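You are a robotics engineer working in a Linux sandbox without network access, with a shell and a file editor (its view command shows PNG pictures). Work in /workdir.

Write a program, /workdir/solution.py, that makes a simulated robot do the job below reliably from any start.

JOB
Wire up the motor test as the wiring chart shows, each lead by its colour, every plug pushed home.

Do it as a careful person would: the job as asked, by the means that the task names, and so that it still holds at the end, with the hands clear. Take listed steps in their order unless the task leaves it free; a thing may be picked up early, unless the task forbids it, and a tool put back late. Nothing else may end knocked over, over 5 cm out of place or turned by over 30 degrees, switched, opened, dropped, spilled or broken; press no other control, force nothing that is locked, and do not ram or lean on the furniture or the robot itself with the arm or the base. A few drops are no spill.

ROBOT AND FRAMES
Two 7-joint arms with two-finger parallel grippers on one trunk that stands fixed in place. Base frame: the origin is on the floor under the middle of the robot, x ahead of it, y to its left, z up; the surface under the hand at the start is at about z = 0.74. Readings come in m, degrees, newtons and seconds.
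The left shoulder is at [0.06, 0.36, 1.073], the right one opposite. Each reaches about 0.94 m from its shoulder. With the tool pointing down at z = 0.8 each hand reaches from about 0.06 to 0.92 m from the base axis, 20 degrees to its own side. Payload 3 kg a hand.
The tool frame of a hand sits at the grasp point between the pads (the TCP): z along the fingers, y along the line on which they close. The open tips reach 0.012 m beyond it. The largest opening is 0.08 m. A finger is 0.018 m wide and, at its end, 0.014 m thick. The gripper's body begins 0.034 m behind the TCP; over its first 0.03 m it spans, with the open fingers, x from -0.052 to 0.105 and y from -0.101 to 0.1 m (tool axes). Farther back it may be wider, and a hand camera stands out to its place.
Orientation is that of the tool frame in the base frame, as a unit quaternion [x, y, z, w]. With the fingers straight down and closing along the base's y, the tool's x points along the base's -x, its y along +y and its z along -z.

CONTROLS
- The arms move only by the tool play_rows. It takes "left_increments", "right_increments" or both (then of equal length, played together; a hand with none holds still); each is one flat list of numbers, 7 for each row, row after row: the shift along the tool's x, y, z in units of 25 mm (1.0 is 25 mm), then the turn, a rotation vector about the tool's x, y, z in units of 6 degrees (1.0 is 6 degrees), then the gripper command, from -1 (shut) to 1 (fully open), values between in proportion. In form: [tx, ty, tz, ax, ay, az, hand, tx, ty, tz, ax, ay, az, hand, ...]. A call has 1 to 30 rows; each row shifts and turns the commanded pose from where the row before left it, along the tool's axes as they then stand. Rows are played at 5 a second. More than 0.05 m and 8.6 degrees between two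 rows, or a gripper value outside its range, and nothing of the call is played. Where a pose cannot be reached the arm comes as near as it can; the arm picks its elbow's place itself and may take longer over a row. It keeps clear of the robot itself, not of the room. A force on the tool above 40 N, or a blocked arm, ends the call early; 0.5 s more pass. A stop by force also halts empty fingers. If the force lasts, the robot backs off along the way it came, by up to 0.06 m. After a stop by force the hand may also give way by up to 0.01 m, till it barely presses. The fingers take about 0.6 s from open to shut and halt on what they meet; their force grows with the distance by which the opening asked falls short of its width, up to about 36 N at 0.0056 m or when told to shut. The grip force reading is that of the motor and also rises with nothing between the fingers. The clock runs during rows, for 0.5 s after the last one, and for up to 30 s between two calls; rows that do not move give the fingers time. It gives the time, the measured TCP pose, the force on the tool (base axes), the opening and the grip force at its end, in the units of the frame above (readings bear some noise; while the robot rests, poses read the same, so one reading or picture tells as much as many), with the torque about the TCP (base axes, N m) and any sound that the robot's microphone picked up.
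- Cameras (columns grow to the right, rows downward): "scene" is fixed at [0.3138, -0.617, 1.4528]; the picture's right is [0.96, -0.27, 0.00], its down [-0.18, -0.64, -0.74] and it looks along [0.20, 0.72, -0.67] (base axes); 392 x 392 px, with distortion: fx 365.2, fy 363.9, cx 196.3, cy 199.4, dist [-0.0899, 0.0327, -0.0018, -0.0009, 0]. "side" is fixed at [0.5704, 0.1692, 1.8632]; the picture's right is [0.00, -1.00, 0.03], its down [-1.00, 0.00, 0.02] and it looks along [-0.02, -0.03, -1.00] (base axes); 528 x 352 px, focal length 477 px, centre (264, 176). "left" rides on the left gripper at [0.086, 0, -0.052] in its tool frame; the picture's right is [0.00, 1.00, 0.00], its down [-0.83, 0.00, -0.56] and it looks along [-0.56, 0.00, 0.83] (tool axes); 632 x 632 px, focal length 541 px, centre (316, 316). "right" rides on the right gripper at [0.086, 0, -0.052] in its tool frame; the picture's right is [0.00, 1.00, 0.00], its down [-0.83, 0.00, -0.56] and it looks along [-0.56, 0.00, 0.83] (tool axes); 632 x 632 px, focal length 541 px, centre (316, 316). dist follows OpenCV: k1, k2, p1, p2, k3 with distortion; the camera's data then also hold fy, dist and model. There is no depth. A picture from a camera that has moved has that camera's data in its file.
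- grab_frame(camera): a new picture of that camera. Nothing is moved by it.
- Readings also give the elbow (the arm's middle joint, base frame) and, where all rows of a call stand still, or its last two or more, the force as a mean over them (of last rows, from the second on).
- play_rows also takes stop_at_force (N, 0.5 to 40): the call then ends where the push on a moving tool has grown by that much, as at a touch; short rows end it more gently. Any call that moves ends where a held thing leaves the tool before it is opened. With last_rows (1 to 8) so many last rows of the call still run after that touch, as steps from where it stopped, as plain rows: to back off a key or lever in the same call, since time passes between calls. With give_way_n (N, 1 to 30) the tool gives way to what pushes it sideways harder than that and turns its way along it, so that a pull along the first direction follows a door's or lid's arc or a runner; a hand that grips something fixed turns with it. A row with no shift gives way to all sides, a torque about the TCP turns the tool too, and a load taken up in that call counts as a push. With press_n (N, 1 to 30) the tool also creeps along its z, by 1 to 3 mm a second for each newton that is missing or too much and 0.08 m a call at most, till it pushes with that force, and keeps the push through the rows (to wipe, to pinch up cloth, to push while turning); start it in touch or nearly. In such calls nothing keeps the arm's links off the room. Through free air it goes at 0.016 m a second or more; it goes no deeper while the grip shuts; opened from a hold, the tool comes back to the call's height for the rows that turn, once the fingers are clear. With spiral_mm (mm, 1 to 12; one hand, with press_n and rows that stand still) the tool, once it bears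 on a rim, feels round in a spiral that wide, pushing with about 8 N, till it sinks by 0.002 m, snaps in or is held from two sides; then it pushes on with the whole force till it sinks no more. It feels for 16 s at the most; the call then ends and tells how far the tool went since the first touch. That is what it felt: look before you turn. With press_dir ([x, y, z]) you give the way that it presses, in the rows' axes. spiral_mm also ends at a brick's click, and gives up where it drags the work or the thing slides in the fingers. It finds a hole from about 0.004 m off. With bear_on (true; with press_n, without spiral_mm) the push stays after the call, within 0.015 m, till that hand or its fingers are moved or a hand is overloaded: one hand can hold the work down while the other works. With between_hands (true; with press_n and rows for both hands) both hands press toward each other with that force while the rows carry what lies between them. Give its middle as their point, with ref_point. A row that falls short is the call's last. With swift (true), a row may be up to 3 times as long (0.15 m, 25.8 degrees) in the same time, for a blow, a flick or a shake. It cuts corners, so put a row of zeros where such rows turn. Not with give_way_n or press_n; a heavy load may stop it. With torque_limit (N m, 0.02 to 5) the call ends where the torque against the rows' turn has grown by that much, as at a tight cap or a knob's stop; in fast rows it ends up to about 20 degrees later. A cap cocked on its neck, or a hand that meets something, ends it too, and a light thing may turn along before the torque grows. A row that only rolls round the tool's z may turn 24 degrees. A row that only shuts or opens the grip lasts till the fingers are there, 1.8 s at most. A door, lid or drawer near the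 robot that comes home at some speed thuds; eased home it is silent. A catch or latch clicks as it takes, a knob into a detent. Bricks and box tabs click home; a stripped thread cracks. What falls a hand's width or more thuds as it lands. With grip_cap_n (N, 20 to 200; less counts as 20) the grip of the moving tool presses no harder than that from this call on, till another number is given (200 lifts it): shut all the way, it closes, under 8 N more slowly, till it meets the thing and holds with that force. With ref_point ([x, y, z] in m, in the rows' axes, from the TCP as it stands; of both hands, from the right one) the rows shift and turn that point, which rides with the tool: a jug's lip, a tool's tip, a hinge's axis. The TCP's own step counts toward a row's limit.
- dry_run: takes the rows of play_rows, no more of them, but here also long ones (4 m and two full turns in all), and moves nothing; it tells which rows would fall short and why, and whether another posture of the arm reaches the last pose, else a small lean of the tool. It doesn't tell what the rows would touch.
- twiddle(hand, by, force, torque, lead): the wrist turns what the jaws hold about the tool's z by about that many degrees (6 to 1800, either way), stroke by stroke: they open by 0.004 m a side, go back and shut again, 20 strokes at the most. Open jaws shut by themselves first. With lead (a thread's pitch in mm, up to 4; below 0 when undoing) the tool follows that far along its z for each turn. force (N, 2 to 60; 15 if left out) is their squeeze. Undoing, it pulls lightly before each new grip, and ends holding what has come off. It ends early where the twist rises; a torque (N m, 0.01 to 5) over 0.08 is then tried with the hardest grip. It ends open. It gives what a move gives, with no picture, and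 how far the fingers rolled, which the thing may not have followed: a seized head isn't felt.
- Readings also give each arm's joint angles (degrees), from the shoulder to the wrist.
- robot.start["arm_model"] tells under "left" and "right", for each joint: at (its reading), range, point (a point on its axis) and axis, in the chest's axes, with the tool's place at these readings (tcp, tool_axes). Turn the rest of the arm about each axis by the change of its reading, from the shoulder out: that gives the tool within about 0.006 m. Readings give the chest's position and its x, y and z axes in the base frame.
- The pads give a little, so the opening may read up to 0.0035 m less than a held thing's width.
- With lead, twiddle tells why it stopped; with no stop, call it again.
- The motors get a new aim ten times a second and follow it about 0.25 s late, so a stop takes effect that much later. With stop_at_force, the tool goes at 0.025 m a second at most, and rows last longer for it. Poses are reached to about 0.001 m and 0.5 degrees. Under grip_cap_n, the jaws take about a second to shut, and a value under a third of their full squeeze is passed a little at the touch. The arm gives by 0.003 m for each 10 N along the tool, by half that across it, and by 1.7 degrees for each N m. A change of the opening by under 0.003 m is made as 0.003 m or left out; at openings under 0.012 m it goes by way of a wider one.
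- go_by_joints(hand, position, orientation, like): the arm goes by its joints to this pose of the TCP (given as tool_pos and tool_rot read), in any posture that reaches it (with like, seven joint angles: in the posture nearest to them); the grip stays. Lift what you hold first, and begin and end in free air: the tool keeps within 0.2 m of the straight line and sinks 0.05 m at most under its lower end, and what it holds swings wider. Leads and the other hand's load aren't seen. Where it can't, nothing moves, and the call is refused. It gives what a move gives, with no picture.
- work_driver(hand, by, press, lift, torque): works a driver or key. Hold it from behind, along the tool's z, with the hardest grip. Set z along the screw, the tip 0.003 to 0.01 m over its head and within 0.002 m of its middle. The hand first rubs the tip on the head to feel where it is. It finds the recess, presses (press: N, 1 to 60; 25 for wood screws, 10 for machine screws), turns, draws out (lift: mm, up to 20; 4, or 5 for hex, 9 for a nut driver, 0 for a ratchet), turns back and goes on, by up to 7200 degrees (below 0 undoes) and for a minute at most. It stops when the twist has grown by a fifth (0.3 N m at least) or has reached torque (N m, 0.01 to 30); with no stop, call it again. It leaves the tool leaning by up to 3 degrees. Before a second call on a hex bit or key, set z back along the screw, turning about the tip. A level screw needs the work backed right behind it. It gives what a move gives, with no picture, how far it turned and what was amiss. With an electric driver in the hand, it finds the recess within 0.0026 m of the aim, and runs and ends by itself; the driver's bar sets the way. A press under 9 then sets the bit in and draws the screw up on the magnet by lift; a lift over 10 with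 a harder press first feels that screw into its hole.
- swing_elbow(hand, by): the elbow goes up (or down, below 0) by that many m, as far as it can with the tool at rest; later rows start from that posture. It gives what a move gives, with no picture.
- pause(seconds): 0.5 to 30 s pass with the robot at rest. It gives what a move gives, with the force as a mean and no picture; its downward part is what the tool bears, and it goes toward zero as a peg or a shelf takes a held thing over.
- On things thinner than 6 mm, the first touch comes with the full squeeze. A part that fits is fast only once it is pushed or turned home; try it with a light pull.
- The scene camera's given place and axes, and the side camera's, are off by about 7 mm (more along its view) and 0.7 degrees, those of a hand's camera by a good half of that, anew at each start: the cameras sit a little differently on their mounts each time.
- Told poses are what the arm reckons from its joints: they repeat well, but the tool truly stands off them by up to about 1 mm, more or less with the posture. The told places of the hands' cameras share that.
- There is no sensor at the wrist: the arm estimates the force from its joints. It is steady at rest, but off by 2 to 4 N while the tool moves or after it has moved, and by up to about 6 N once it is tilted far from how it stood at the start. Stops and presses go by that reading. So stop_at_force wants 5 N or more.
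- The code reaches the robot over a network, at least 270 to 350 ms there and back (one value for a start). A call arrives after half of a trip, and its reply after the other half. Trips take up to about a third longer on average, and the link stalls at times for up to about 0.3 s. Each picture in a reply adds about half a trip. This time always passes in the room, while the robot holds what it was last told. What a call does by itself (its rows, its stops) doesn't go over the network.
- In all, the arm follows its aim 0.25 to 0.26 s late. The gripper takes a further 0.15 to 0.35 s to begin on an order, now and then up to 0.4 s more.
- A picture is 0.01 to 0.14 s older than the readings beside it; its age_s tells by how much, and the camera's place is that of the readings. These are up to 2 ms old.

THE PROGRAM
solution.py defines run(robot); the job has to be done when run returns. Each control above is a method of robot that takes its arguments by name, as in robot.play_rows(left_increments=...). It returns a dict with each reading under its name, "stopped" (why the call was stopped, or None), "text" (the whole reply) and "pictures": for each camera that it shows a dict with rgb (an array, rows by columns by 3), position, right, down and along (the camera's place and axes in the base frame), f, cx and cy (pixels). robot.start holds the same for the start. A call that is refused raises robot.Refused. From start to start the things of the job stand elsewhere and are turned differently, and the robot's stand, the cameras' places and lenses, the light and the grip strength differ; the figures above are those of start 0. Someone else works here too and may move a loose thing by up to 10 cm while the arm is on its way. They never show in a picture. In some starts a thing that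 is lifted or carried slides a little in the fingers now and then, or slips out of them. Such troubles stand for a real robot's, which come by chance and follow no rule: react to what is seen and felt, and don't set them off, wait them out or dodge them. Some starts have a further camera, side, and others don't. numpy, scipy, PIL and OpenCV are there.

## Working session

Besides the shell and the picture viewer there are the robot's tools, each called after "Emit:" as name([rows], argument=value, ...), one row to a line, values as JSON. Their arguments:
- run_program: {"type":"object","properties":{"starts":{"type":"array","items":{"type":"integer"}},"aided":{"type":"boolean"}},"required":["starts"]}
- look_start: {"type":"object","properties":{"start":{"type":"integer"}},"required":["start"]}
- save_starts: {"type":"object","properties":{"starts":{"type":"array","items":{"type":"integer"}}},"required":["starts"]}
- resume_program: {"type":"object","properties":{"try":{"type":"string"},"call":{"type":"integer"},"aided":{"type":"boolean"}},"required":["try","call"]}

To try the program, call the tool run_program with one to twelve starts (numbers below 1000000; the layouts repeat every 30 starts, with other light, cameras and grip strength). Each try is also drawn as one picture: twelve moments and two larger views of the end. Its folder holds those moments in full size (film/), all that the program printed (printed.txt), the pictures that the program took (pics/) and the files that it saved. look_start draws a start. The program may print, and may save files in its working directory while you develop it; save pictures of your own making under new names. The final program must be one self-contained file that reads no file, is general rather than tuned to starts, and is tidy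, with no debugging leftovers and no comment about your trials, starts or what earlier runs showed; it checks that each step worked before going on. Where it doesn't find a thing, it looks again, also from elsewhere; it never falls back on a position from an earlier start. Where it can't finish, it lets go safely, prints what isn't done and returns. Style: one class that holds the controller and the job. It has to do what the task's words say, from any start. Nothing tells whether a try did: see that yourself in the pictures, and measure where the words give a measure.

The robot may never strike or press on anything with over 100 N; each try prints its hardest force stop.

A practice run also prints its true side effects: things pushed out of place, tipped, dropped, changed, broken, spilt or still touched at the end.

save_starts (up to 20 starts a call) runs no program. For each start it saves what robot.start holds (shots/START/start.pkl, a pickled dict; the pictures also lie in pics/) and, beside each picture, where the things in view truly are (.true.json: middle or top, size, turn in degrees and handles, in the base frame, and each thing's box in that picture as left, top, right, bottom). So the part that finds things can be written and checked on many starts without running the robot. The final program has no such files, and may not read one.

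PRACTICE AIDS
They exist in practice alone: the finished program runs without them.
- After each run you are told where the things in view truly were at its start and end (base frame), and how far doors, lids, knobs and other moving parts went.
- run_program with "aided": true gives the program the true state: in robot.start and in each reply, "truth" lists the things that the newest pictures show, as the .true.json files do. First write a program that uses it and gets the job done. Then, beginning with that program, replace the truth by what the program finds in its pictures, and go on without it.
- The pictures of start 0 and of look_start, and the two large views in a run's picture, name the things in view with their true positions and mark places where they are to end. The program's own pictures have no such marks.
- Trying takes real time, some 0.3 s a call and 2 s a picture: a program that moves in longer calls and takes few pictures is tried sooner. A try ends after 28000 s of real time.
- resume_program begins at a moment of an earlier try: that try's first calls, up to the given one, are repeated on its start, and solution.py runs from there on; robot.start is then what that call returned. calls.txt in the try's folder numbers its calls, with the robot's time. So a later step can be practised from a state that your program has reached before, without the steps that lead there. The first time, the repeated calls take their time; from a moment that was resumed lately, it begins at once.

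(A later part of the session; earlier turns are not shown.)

View /workdir/runs/014_start0/film.png

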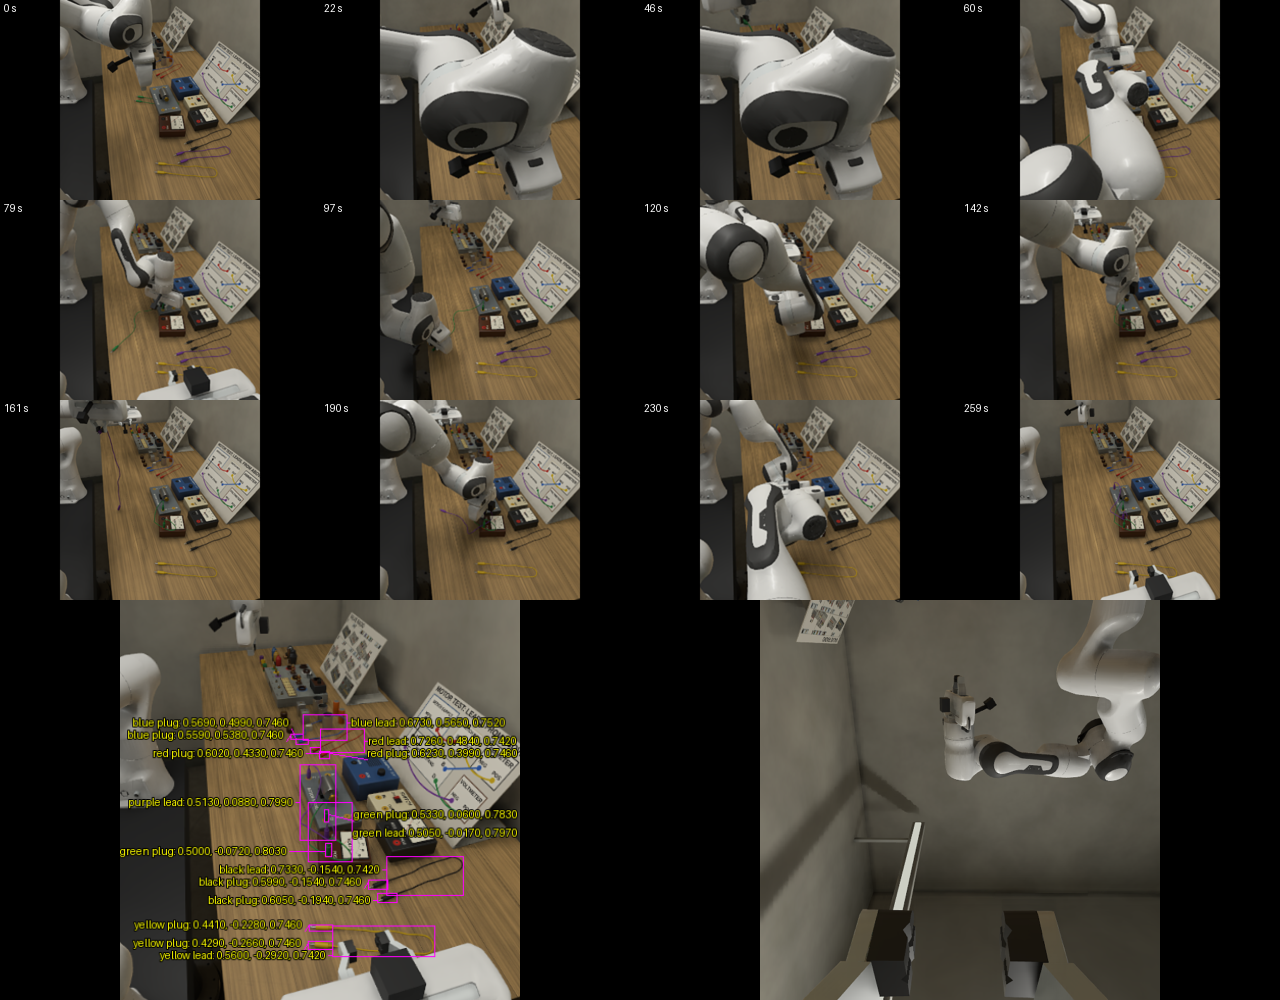

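```bash
cd /workdir && grep -v '   move\|box \|dots\|chart\|{.bla' runs/014_start6/log.txt | cut -c1-210
```

```text
  9   10 calibrate left [ 2.48  1.16 -5.95 -0.16] 0.43 [0.96 1.   1.03] [131. 101.  66.]
  9   10 calibrate right [-2.04  5.17  6.36 -0.35] 0.39 [0.95 1.01 1.03] [134. 101.  67.]
 11   21 ===== green ['stand D', 'voltmeter POS']
 13   32 grasp green left [0.3683 0.3143 0.755 ] [31.  0.  0.] cost 0.8 score 0.97 [0.3683 0.3143 0.7458] -149 TRUE [([0.344, 0.348, 0.746], -149.0, 90), ([0.365, 0.313, 0.746], -149.0, 90)]
 16   38    fingers left 0 0.0106 34.9
 16   38 spot [ 0.3   -0.04   0.746] cost 0.0 room 0.146 apart 0.133 anchor 0.236
 19   46 hang [0.2731 0.0031 1.2204] TRUE [([0.27, -0.079, 0.765], -71.0, 3), ([0.271, 0.007, 1.211], -239.0, 90)]
 21   52 held 1 score 0.84 sides 0.71 face 0.92 front [12.3 -0.1 10.1] slant 89.7 TRUE [[4.1, 0.1, 9.3, -96.0, 125]]
 23   56    fingers right 0 0.0023 35.0
 24   58    fingers left 0.03 0.0296 0.1
 26   62 held 1 score 1.00 sides 1.00 face 1.00 front [ 0.5 -1.2 21.2] slant -2.2 TRUE [[1.7, -1.6, 10.8, -95.0, 125]]
 27   64    fingers left 0 0.0111 35.8
 28   65    fingers right 0.026 0.0263 0.1
 31   71 held 1 score 0.83 sides 0.57 face 1.00 front [ 0.3 -0.1 21.8] slant -0.3 TRUE [[1.0, 0.4, 11.1, -126.0, 3]]
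 31   71 ring stand D [-0.3  0.4  0. ] 0.30
 33   74 held 1 score 0.94 sides 0.85 face 1.00 front [-0.5 -0.3 22.6] slant 0.8 TRUE [[1.5, -0.3, 11.0, -126.0, 1]]
 33   74 ring stand D [-0.1  0.3  0. ] 0.31
 36   79 peck (0, 0) start [-0.3 -0.3  3.6] end [ 0.4 -0.1 -2.8] depth 2.8 F [-0.4  2.9 10.3]
 37   81 press 26 True depth 15.4 [0.4883 0.1039 0.7576] F [-4.2  8.  25.2] w 0.0111
 38   83 relax depth 15.3 F [2.8 1.9 5.2]
 39   84    fingers left 0.024 0.0241 0.1
 40   87 ===== green ['voltmeter POS']
 44   96 grasp green right [ 0.2713 -0.0902  0.755 ] [50.  0.  0.] cost 1.6 score 0.82 [ 0.2713 -0.0902  0.7458] -130 TRUE [([0.269, -0.093, 0.746], 51.0, 90), ([0.487, 0.103, 0.783], -126.0, 0)]
 47  102    fingers right 0 0.0104 35.0
 49  108 held 1 score 0.79 sides 0.46 face 1.00 front [12.9  0.1  8.9] slant 90.8 TRUE [[3.7, 0.1, 8.6, -98.0, 125]]
 51  112    fingers left 0 0.0023 34.7
 52  114    fingers right 0.03 0.0296 0.1
 54  117 held 1 score 0.99 sides 0.96 face 1.00 front [ 0.2  0.7 21.6] slant -0.7 TRUE [[0.9, 0.6, 10.5, -98.0, 125]]
 55  120    fingers right 0 0.0113 35.2
 56  121    fingers left 0.026 0.0263 0.0
 59  128 held 1 score 0.78 sides 0.62 face 0.88 front [-1.2 -0.2 22.5] slant -2.0 TRUE [[0.0, 0.2, 10.8, -32.0, 1]]
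 59  128 ring voltmeter POS [0.2 0.1 0. ] 0.28
 61  130 held 15 score 0.70 sides 0.57 face 0.78 front [-1.7 -0.4 22.6] slant -0.5 TRUE [[-0.4, -0.3, 10.4, -32.0, 2]]
 61  130 ring voltmeter POS [-0.1 -0.4  0. ] 0.33
 64  135 peck (0, 0) start [0.1 0.3 3.7] end [-0.3  0.4 -2.3] depth 2.3 F [ 0.2 -2.5 13.1]
 65  137 press 26 False depth 2.4 [ 0.4681 -0.049   0.7886] F [-1.1 -2.9 26.7] w 0.0113
 66  139 press 30 False depth 2.6 [ 0.4687 -0.0492  0.7884] F [-1.5 -3.4 30.3] w 0.0113
 67  142 press 30 False depth 3.7 [ 0.4695 -0.0498  0.7873] F [-0.5 -4.5 29.6] w 0.0113
 68  143 relax depth 3.6 F [ 2.5 -1.2  5.6]
 68  143 SETBACK a plug did not snap home
 69  145 spot [ 0.3   -0.04   0.746] cost 0.0 room 0.146 apart 0.133 anchor 0.236
 72  153    fingers right 0.03 0.0302 0.0
 72  153 ===== green ['voltmeter POS']
 76  163 grasp green right [ 0.2872 -0.0319  0.755 ] [185.   0.   0.] cost 2.9 score 0.59 [ 0.2872 -0.0319  0.7458] 5 TRUE [([0.29, -0.032, 0.746], 4.0, 90), ([0.487, 0.103, 0.783], -125.0, 0)]
 79  168    fingers right 0 0.0106 35.0
 82  178 held 1 score 0.84 sides 0.71 face 0.92 front [11.5 -0.2  9.7] slant 90.7 TRUE [[2.6, 0.6, 8.7, 8.0, 124]]
 84  182    fingers left 0 0.0023 35.3
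 85  184    fingers right 0.03 0.0296 0.0
 87  188    fingers right 0 0.0113 34.3
 88  190    fingers left 0.026 0.0263 0.1
 89  191 SETBACK an arm did not get where it was sent
 89  191 spot [ 0.3   -0.04   0.746] cost 0.0 room 0.146 apart 0.133 anchor 0.236
 91  198 STOP stopped in row 6 (right hand): the force on the tool changed by as much as was asked; the commanded pose now lies on the row's line, as far along as the tool got
 92  200    fingers right 0.03 0.0302 0.1
 92  200 ===== green ['voltmeter POS']
 96  210 grasp green right [ 0.2991 -0.0349  0.7551] [176.   0.   0.] cost 3.4 score 0.48 [ 0.2991 -0.0349  0.7459] -4 TRUE [([0.305, -0.035, 0.746], -4.0, 90), ([0.487, 0.103, 0.783], -125.0, 0)]
 99  215    fingers right 0 0.0104 34.9
102  224 held 1 score 0.81 sides 0.64 face 0.92 front [15.2 -0.6 10.2] slant 89.8 TRUE [[5.9, -0.6, 9.3, 55.0, 125]]
104  228    fingers left 0 0.0023 35.2
105  230    fingers right 0.03 0.0304 0.1
107  234    fingers right 0 0.0107 34.8
108  236    fingers left 0.026 0.0263 0.0
109  237 SETBACK an arm did not get where it was sent
109  237 spot [ 0.3   -0.04   0.746] cost 0.0 room 0.146 apart 0.133 anchor 0.236
111  245 STOP stopped in row 5 (right hand): the force on the tool changed by as much as was asked; the commanded pose now lies on the row's line, as far along as the tool got
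112  246    fingers right 0.03 0.0298 0.1
112  246 ===== green ['voltmeter POS']
116  255 grasp green right [ 0.2994 -0.036   0.755 ] [173.   0.   0.] cost 1.9 score 0.79 [ 0.2994 -0.036   0.7458] -7 TRUE [([0.303, -0.037, 0.746], -7.0, 90), ([0.487, 0.103, 0.783], -125.0, 0)]
119  261    fingers right 0 0.0106 35.2
122  270 held 1 score 0.83 sides 0.57 face 1.00 front [12.5 -0.  10. ] slant 89.9 TRUE [[3.1, 0.1, 9.1, 83.0, 125]]
124  274    fingers left 0 0.0023 34.7
125  276    fingers right 0.03 0.0296 0.1
127  281    fingers right 0 0.0113 35.5
128  282    fingers left 0.026 0.0263 0.0
129  284 SETBACK an arm did not get where it was sent
129  284 spot [ 0.3   -0.04   0.746] cost 0.0 room 0.146 apart 0.133 anchor 0.236
131  291 STOP stopped in row 6 (right hand): the force on the tool changed by as much as was asked; the commanded pose now lies on the row's line, as far along as the tool got
132  292    fingers right 0.03 0.0302 0.0
132  292 ===== purple ['stand C', 'voltmeter NEG']
134  296 grasp purple right [ 0.4248 -0.1769  0.755 ] [30.  0.  0.] cost 0.9 score 0.98 [ 0.4248 -0.1769  0.7458] -150 TRUE []
137  301    fingers right 0 0.0106 34.7
137  301 spot [ 0.38  -0.24   0.746] cost 0.1 room 0.180 apart 0.064 anchor 0.262
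139  307 hang [ 0.3307 -0.2555  1.22  ] TRUE []
141  312 held 1 score 0.84 sides 0.61 face 1.00 front [13.2 -0.  10. ] slant 89.9 TRUE []
143  316    fingers left 0 0.0023 35.0
144  318    fingers right 0.03 0.0296 0.1
146  320 held 1 score 0.99 sides 0.96 face 1.00 front [-0.7  0.3 21.6] slant -0.9 TRUE []
147  323    fingers right 0 0.0111 35.0
148  324    fingers left 0.026 0.0263 0.0
151  330 held 1 score 0.79 sides 0.48 face 1.00 front [-1.3 -0.3 23.1] slant -0.7 TRUE []
151  330 ring voltmeter NEG [-1.   0.7  0. ] 0.31
153  332 held 1 score 0.83 sides 0.58 face 1.00 front [-0.6 -0.6 23.5] slant 1.7 TRUE []
153  332 ring voltmeter NEG [ 0.  -0.5  0. ] 0.30
154  334 SETBACK an arm did not get where it was sent
155  335 spot [ 0.3   -0.02   0.746] cost 0.0 room 0.145 apart 0.156 anchor 0.234
158  341    fingers right 0.03 0.0301 0.1
158  341 ===== purple ['stand C', 'voltmeter NEG']
162  349 grasp purple right [ 0.4148 -0.261   0.755 ] [85.  0.  0.] cost 1.6 score 0.83 [ 0.4148 -0.261   0.7458] -95 TRUE []
164  353 STOP stopped in row 4 (right hand): the force on the tool changed by as much as was asked; the commanded pose now lies on the row's line, as far along as the tool got
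164  353 SETBACK the hand met something on its way to the purple plug
165  356 ===== purple ['stand C', 'voltmeter NEG']
169  363 grasp purple right [ 0.4148 -0.2613  0.755 ] [73.  0.  0.] cost 8.7 score 0.81 [ 0.4148 -0.2613  0.7458] -95 TRUE []
172  369    fingers right 0 0.0106 35.3
172  369 spot [ 0.38  -0.24   0.746] cost 0.1 room 0.180 apart 0.064 anchor 0.262
174  374 hang [ 0.332  -0.2586  1.2178] TRUE []
176  379 held 1 score 0.79 sides 0.60 face 0.92 front [14.5 -0.5 12.3] slant 90.6 TRUE []
178  383    fingers left 0 0.0023 34.8
179  384    fingers right 0.03 0.0296 0.1
181  388 held 1 score 0.97 sides 0.92 face 1.00 front [ 0.1  0.  22.7] slant -2.3 TRUE []
182  390    fingers right 0 0.0111 34.8
183  391    fingers left 0.026 0.0263 0.1
186  397 held 1 score 0.85 sides 0.62 face 1.00 front [-1.1 -0.4 22.9] slant -2.3 TRUE []
186  397 ring voltmeter NEG [0.  0.4 0. ] 0.29
188  399 held 1 score 0.81 sides 0.60 face 0.94 front [-0.7 -0.7 23. ] slant -1.0 TRUE []
188  399 ring voltmeter NEG [ 0.3 -0.6  0. ] 0.29
191  403 peck (0, 0) start [ 0.2 -1.9  6.1] end [ 0.8 -1.5 -0.2] depth 0.2 F [1.3 0.4 0.3]
195  407 peck (0, 0) start [ 0.9 -2.1  6.7] end [ 1.  -2.1 -0.4] depth 0.6 F [0.9 0.4 1.6]
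199  412 peck (1.3, 0) start [ 1.  -2.3  6.4] end [ 0.9 -1.8 -0.8] depth 1.0 F [ 1.5 -1.4  0.4]
203  417 peck (-1.3, 0) start [ 1.5 -2.2  6.8] end [ 0.7 -2.4 -0.9] depth 1.1 F [2.5 0.1 1. ]
207  422 peck (0, 1.4) start [ 0.9 -2.7  6.2] end [ 0.5 -2.5 -0.3] depth 0.5 F [ 0.2  0.5 -0.5]
211  427 peck (0, -1.4) start [ 1.2 -2.2  4.8] end [ 0.5 -2.2 -0.7] depth 0.9 F [0.5 2.8 0.6]
215  432 peck (2.6, 0) start [ 0.1 -1.5  5.8] end [-0.  -1.5 -0.7] depth 0.9 F [1.2 1.8 0.9]
219  437 peck (-2.6, 0) start [ 1.7 -3.1  6.1] end [ 1.1 -2.4 -0.7] depth 0.9 F [ 2.1 -0.4  1. ]
223  441 peck (1.3, 1.4) start [-0.6 -1.8  5.6] end [ 0.6 -1.7 -0.2] depth 0.4 F [ 1.4 -0.9  0.7]
227  446 peck (-1.3, -1.4) start [ 1.6 -1.2  6.6] end [ 0.8 -2.8 -0.2] depth 0.4 F [0.8 0.6 0.9]
231  451 peck (1.3, -1.4) start [-0.3 -1.1  4.4] end [ 1.2 -2.2 -1. ] depth 1.2 F [ 0.1 -0.5  5.4]
235  456 peck (-1.3, 1.4) start [ 0.2 -3.2  5.3] end [ 0.5 -2.9 -0.5] depth 0.7 F [ 1.2 -0.8 -0.5]
236  457 SETBACK the purple plug did not find the socket voltmeter NEG
237  458 spot [ 0.3   -0.02   0.746] cost 0.0 room 0.146 apart 0.156 anchor 0.234
240  464    fingers right 0.03 0.0301 0.2
240  464 ===== purple ['stand C', 'voltmeter NEG']
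246  477 grasp purple right [ 0.3372 -0.211   0.7551] [-33.   0.   0.] cost 2.3 score 0.66 [ 0.3372 -0.211   0.7459] 147 TRUE []
249  484    fingers right 0 0.0107 34.7
249  484 spot [ 0.38  -0.24   0.746] cost 0.1 room 0.180 apart 0.064 anchor 0.262
251  491 hang [ 0.3341 -0.2559  1.221 ] TRUE []
253  495 held 15 score 0.72 sides 0.56 face 0.83 front [12.9 -0.2  9.2] slant 90.3 TRUE []
255  500    fingers left 0 0.0023 34.9
256  501    fingers right 0.03 0.0296 0.1
258  504 held 1 score 0.94 sides 0.86 face 1.00 front [ 0.1  1.2 21.5] slant -3.5 TRUE []
260  506 held 1 score 1.00 sides 0.99 face 1.00 front [-0.2 -0.7 22.7] slant 2.3 TRUE []
262  509    fingers right 0 0.0113 35.1
263  511    fingers left 0.026 0.0263 0.1
266  516 held 1 score 0.88 sides 0.71 face 1.00 front [-1.6  0.  20.8] slant -0.3 TRUE []
266  516 ring voltmeter NEG [0.1 0.6 0. ] 0.29
268  518 held 1 score 0.90 sides 0.75 face 1.00 front [-0.6 -0.4 20.9] slant 1.8 TRUE []
268  518 ring voltmeter NEG [-0.3 -0.4  0. ] 0.29
269  520 SETBACK an arm did not get where it was sent
270  522 spot [ 0.3   -0.02   0.746] cost 0.0 room 0.145 apart 0.156 anchor 0.234
273  528    fingers right 0.03 0.0302 0.1
273  528 ===== purple ['stand C', 'voltmeter NEG']
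277  535 grasp purple right [ 0.4207 -0.2052  0.7551] [40.  0.  0.] cost 2.0 score 0.81 [ 0.4207 -0.2052  0.7459] -140 TRUE []
279  539 STOP stopped in row 4 (right hand): the force on the tool changed by as much as was asked; the commanded pose now lies on the row's line, as far along as the tool got
279  539 SETBACK the hand met something on its way to the purple plug
```

```bash
cd /workdir && cat src/a_head.py src/b_motion.py
```

```text
"""Wires up the motor test as its wiring chart shows.

The hand cameras find the boxes, the leads and the chart. Each plug is picked off the table across
its barrel, turned in the air till it points along the fingers (the other hand holds its pin
meanwhile), aimed at its socket by sight and touch, and pressed home.

Lengths are in metres, angles in degrees. A hand's attitude is (yaw, roll, tilt) from "fingers down,
camera toward the robot". A plug is placed by the middle of its barrel's front face and by its axis,
which points to the tip of the pin.
"""
from itertools import combinations, product
from types import SimpleNamespace as Thing

import cv2
import numpy as np
from scipy.optimize import least_squares, minimize
from scipy.spatial import cKDTree
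from scipy.spatial.transform import Rotation

SIDE = {"left": 1, "right": -1}
OTHER = {"left": "right", "right": "left"}
UP = np.array([0.0, 0.0, 1.0])
DOWN = np.diag([-1.0, 1.0, -1.0])
CAMERA_PLACE = np.array([0.0864, 0.0, -0.052])
CAMERA_AXIS = np.array([-0.5627, 0.0, 0.8267])
TABLE = 0.74
RADIUS, BARREL, PIN = 0.006, 0.028, 0.014
LYING = TABLE + RADIUS
BITE = 0.0092           # how far beyond the TCP a barrel is taken from the table
PROUD = 0.021           # how far beyond the TCP a barrel's face stands for plugging
HANG = 0.47             # from the TCP down to the tip of a lead's other plug
TURNING_HEIGHT = 1.02

# Colours as chroma, (r - g, g - b) / (r + g + b), once the table is balanced to WOOD_RGB.
WOOD_RGB = np.array([1.25, 1.0, 0.675])
WOOD = np.array([0.082, 0.108])
LEADS = {"black": (0.02, 0.03), "red": (0.47, 0.045), "yellow": (0.105, 0.295),
         "blue": (-0.125, -0.215), "green": (-0.29, 0.245), "purple": (0.17, -0.21)}
# Paints of the boxes: chroma, and brightness as a share of the table's.
PAINTS = {"blue": (-0.13, -0.22, 0.6), "cream": (0.02, 0.07, 1.6), "black": (0.02, 0.03, 0.3),
          "brown": (0.17, 0.05, 0.5), "grey": (-0.015, 0.0, 0.95), "white": (0.015, 0.04, 1.7),
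          "red": (0.47, 0.02, 0.8), "brass": (0.11, 0.24, 1.1)}
# Boxes in their own axes, x away from the reader. Areas are (x0, x1, y0, y1).
METER = dict(top=0.791, body=(-0.022, 0.1, -0.051, 0.051), humps=[],
             marks=[("white", (0.037, 0.097, -0.043, 0.043))],
             sockets={"NEG": (0, 0.028, "black"), "POS": (0, -0.028, "red")})
BOXES = {
    "supply": dict(top=0.811, paint="blue", body=(-0.025, 0.101, -0.069, 0.069),
                   humps=[(0.827, (0.045, 0.073, -0.052, -0.024))],
                   marks=[("black", (0.047, 0.071, -0.049, -0.027))],
                   sockets={"NEG": (0, 0.035, "black"), "POS": (0, -0.035, "red")}),
    "switch": dict(top=0.791, paint="cream", body=(-0.025, 0.082, -0.044, 0.044),
                   humps=[(0.805, (0.036, 0.06, -0.016, 0.016))],
                   marks=[("black", (0.039, 0.057, -0.013, 0.013)),
                          ("red", (0.042, 0.057, -0.001, 0.01))],
                   sockets={"IN": (0, 0.024, "brass"), "OUT": (0, -0.024, "brass")}),
    "ammeter": dict(METER, paint="black"),
    "voltmeter": dict(METER, paint="brown"),
    "stand": dict(top=0.773, paint="grey", body=(-0.054, 0.064, -0.121, 0.121), marks=[],
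                  humps=[(0.825, (-0.02, 0.031, -0.06, 0.045))],
                  sockets={"A": (0.03, 0.095, "brass"), "B": (0.03, -0.095, "brass"),
                           "C": (-0.03, 0.095, "brass"), "D": (-0.03, -0.095, "brass")}),
}
BACK_ROW = ["supply NEG", "supply POS", "switch IN", "switch OUT", "ammeter NEG", "ammeter POS"]


class Setback(Exception):
    """A step did not work."""


def unit(vector):
    return vector / (np.linalg.norm(vector, axis=-1, keepdims=True) + 1e-12)


def span(a, b):
    """Distance between two places as seen from above."""
    return float(np.hypot(a[0] - b[0], a[1] - b[1]))


def heading(angle):
    return np.array([np.cos(np.radians(angle)), np.sin(np.radians(angle)), 0.0])


def bearing(vector):
    return float(np.degrees(np.arctan2(vector[1], vector[0])))


def wrap(angle):
    return (angle + 180) % 360 - 180


def turned(yaw, roll=0.0, tilt=0.0):
    return Rotation.from_euler("ZXY", [yaw, roll, tilt], degrees=True).as_matrix()


def tool_axes(attitude):
    return turned(*attitude) @ DOWN


def goal(place, attitude, opening=None, step=0.045):
    return Thing(place=np.array(place, float), attitude=np.array(attitude, float),
                 opening=opening, step=step)


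def lattice(xs, ys, z=0.0):
    x, y = np.meshgrid(xs, ys, indexing="ij")
    return np.stack([x, y, np.full(x.shape, z)], -1)


def within(points, area):
    x, y = points[..., 0], points[..., 1]
    return (x > area[0]) & (x < area[1]) & (y > area[2]) & (y < area[3])


def pixels(view, points):
    local = (points - view.place) @ view.axes
    return local[..., :2] / np.maximum(local[..., 2:], 1e-3) * view.focal + view.centre


def on_plane(view, pixel, point, normal=UP):
    ray = view.axes @ np.append((np.asarray(pixel) - view.centre) / view.focal, 1.0)
    return view.place + ray * ((point - view.place) @ normal) / (ray @ normal)


def sample(image, where):
    """The image's values at pixel places of any shape; zero outside."""
    flat = np.asarray(where, "f4").reshape(-1, 2)
    padded = np.pad(flat, ((0, -len(flat) % 1024), (0, 0))).reshape(-1, 1024, 2)
    values = cv2.remap(image, padded, None, cv2.INTER_LINEAR)
    return values.reshape((-1,) + image.shape[2:])[:len(flat)].reshape(
        np.shape(where)[:-1] + image.shape[2:])


def blur(image, sigma):
    return cv2.GaussianBlur(np.asarray(image, "f4"), (0, 0), sigma)


def peaks(score, count, apart):
    """Indices of the highest separate maxima."""
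    score = score.copy()
    for _ in range(count):
        i, j = np.unravel_index(score.argmax(), score.shape)
        yield i, j
        score[max(i - apart, 0):i + apart, max(j - apart, 0):j + apart] = -np.inf


class Wiring:
    """The controller of both arms, and the job."""

    def __init__(self, robot):
        self.robot = robot
        self.state = robot.start
        self.opening = {hand: self.width(hand) for hand in SIDE}
        self.cameras = {}
        self.boxes = {}
        self.chart = {}
        self.overview = []
        self.home = {}
        self.loose = {}
        self.held = {}
        self.laid = {}
        self.cables = {}
        self.clutter = np.zeros((0, 3))
        self.misses = []

    # ------------------------------------------------------------------ moving

    def place(self, hand):
        return np.array(self.state[hand + "_tool_pos"], float)

    def axes(self, hand):
        return Rotation.from_quat(self.state[hand + "_tool_rot"]).as_matrix()

    def attitude(self, hand):
        yaw, roll, tilt = Rotation.from_matrix(self.axes(hand) @ DOWN).as_euler("ZXY", degrees=True)
        return np.array([self.wrist_yaw(hand, yaw), roll, tilt])

    def width(self, hand):
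        return self.state[hand + "_opening"]

    def force(self, hand):
        return np.array(self.state[hand + "_ft_force"], float)

    @staticmethod
    def wrist_yaw(hand, yaw):
        """The same yaw, counted the way round that the wrist can turn."""
        return SIDE[hand] * ((SIDE[hand] * yaw + 237.5) % 360 - 237.5)

    @staticmethod
    def shoulder(hand):
        return np.array([0.06, 0.36 * SIDE[hand], 1.073])

    def yaw_range(self, hand, place):
        """The inward yaws that the wrist allows with the fingers down."""
        swing = -SIDE[hand] * bearing(place - self.shoulder(hand))
        return max(-192 - swing, -232), min(102 - swing, 117)

    def reaches(self, hand, place, yaw=None):
        low, high = self.yaw_range(hand, place)
        return (0.3 < span(place, self.shoulder(hand)) < 0.795
                and (yaw is None or low <= SIDE[hand] * self.wrist_yaw(hand, yaw) <= high))

    def row(self, hand, shift=(0, 0, 0), turn=(0, 0, 0)):
        return [*(np.asarray(shift) / 0.025), *(np.asarray(turn) / 6), self.opening[hand] / 0.04 - 1]

    def rows_to(self, hand, goals):
        place, attitude, axes, rows = self.place(hand), self.attitude(hand), self.axes(hand), []
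        for target in goals:
            if target.opening is not None:
                self.opening[hand] = target.opening
            shift, turn = target.place - place, target.attitude - attitude
            angle = np.hypot(turn[0], turn[2]) + abs(turn[1])
            count = max(1, int(np.ceil(max(np.linalg.norm(shift) / target.step, angle / 8.3))))
            for k in range(1, count + 1):
                new = tool_axes(attitude + turn * k / count)
                rows.append(self.row(hand, axes.T @ shift / count,
                                     Rotation.from_matrix(axes.T @ new).as_rotvec(degrees=True)))
                axes = new
            place, attitude = target.place, target.attitude
        return rows

    def play(self, rows, settle=0, **options):
        """Plays the rows of one hand or both; tells whether all of them ran."""
        count = max(len(some) for some in rows.values()) + settle
        rows = {hand: some + [self.row(hand)] * (count - len(some)) for hand, some in rows.items()}
        for first in range(0, count, 30):
            flat = {hand + "_increments": [float(v) for row in some[first:first + 30] for v in row]
                    for hand, some in rows.items()}
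            try:
                self.state = self.robot.play_rows(**flat, **options)
            except self.robot.Refused as refusal:
                raise Setback(f"a move was refused: {refusal}") from None
            if self.state["stopped"]:
                note("STOP", self.state["stopped"][:260])  #D
                return False
        return True

    def move(self, plan, settle=0, **options):
        """Takes each hand in the plan through its goals; tells whether all arrived."""
        ran = self.play({hand: self.rows_to(hand, goals) for hand, goals in plan.items()},
                        settle, **options)
        for hand, goals in plan.items():  #D
            note("   move", hand, goals[-1].place, goals[-1].attitude.round(), "err", ((self.place(hand) - goals[-1].place) * 1000).round(1), "F", self.force(hand), "w", self.width(hand), "q", np.round(self.state[hand + "_joint angles"]).astype(int))  #D
        return ran and all(self.is_at(hand, goals[-1]) for hand, goals in plan.items())

    def is_at(self, hand, target):
        return (np.linalg.norm(self.place(hand) - target.place) < 0.012
                and np.abs(self.attitude(hand) - target.attitude).max() < 3)

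    def must_move(self, plan, settle=0):
        if not self.move(plan, settle):
            raise Setback("an arm did not get where it was sent")

    def set_fingers(self, hand, opening):
        self.opening[hand] = opening
        self.play({hand: [self.row(hand)] * 2})
        if opening == 0 and self.state[hand + "_grasp_force"] < 15:
            self.play({hand: [self.row(hand)] * 3})
        note("   fingers", hand, opening, self.width(hand), self.state[hand + "_grasp_force"])  #D
        return self.width(hand)

    def aloft(self, hand, target, height=0.97):
        """Goals that take a hand up, over and down to the target."""
        here, goals = self.place(hand), []
        if span(here, target.place) > 0.03 or np.abs(self.attitude(hand) - target.attitude).max() > 15:
            if here[2] < height - 0.02:
                goals.append(goal([*here[:2], height], self.attitude(hand)))
            if target.place[2] < height:
                goals.append(goal([*target.place[:2], height], target.attitude, target.opening))
        return goals + [target]

    def parking(self, hand):
        """Goals that take a hand out of the other one's way."""
        return self.aloft(hand, goal([0.42, 0.46 * SIDE[hand], 1.1], self.attitude(hand)), 1.0)

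    @staticmethod
    def viewpoint(point, distance, yaw=0.0, tilt=22.0, opening=0.044):
        axes = tool_axes((yaw, 0, tilt))
        return goal(point - axes @ (CAMERA_AXIS * distance + CAMERA_PLACE), (yaw, 0, tilt), opening)
```

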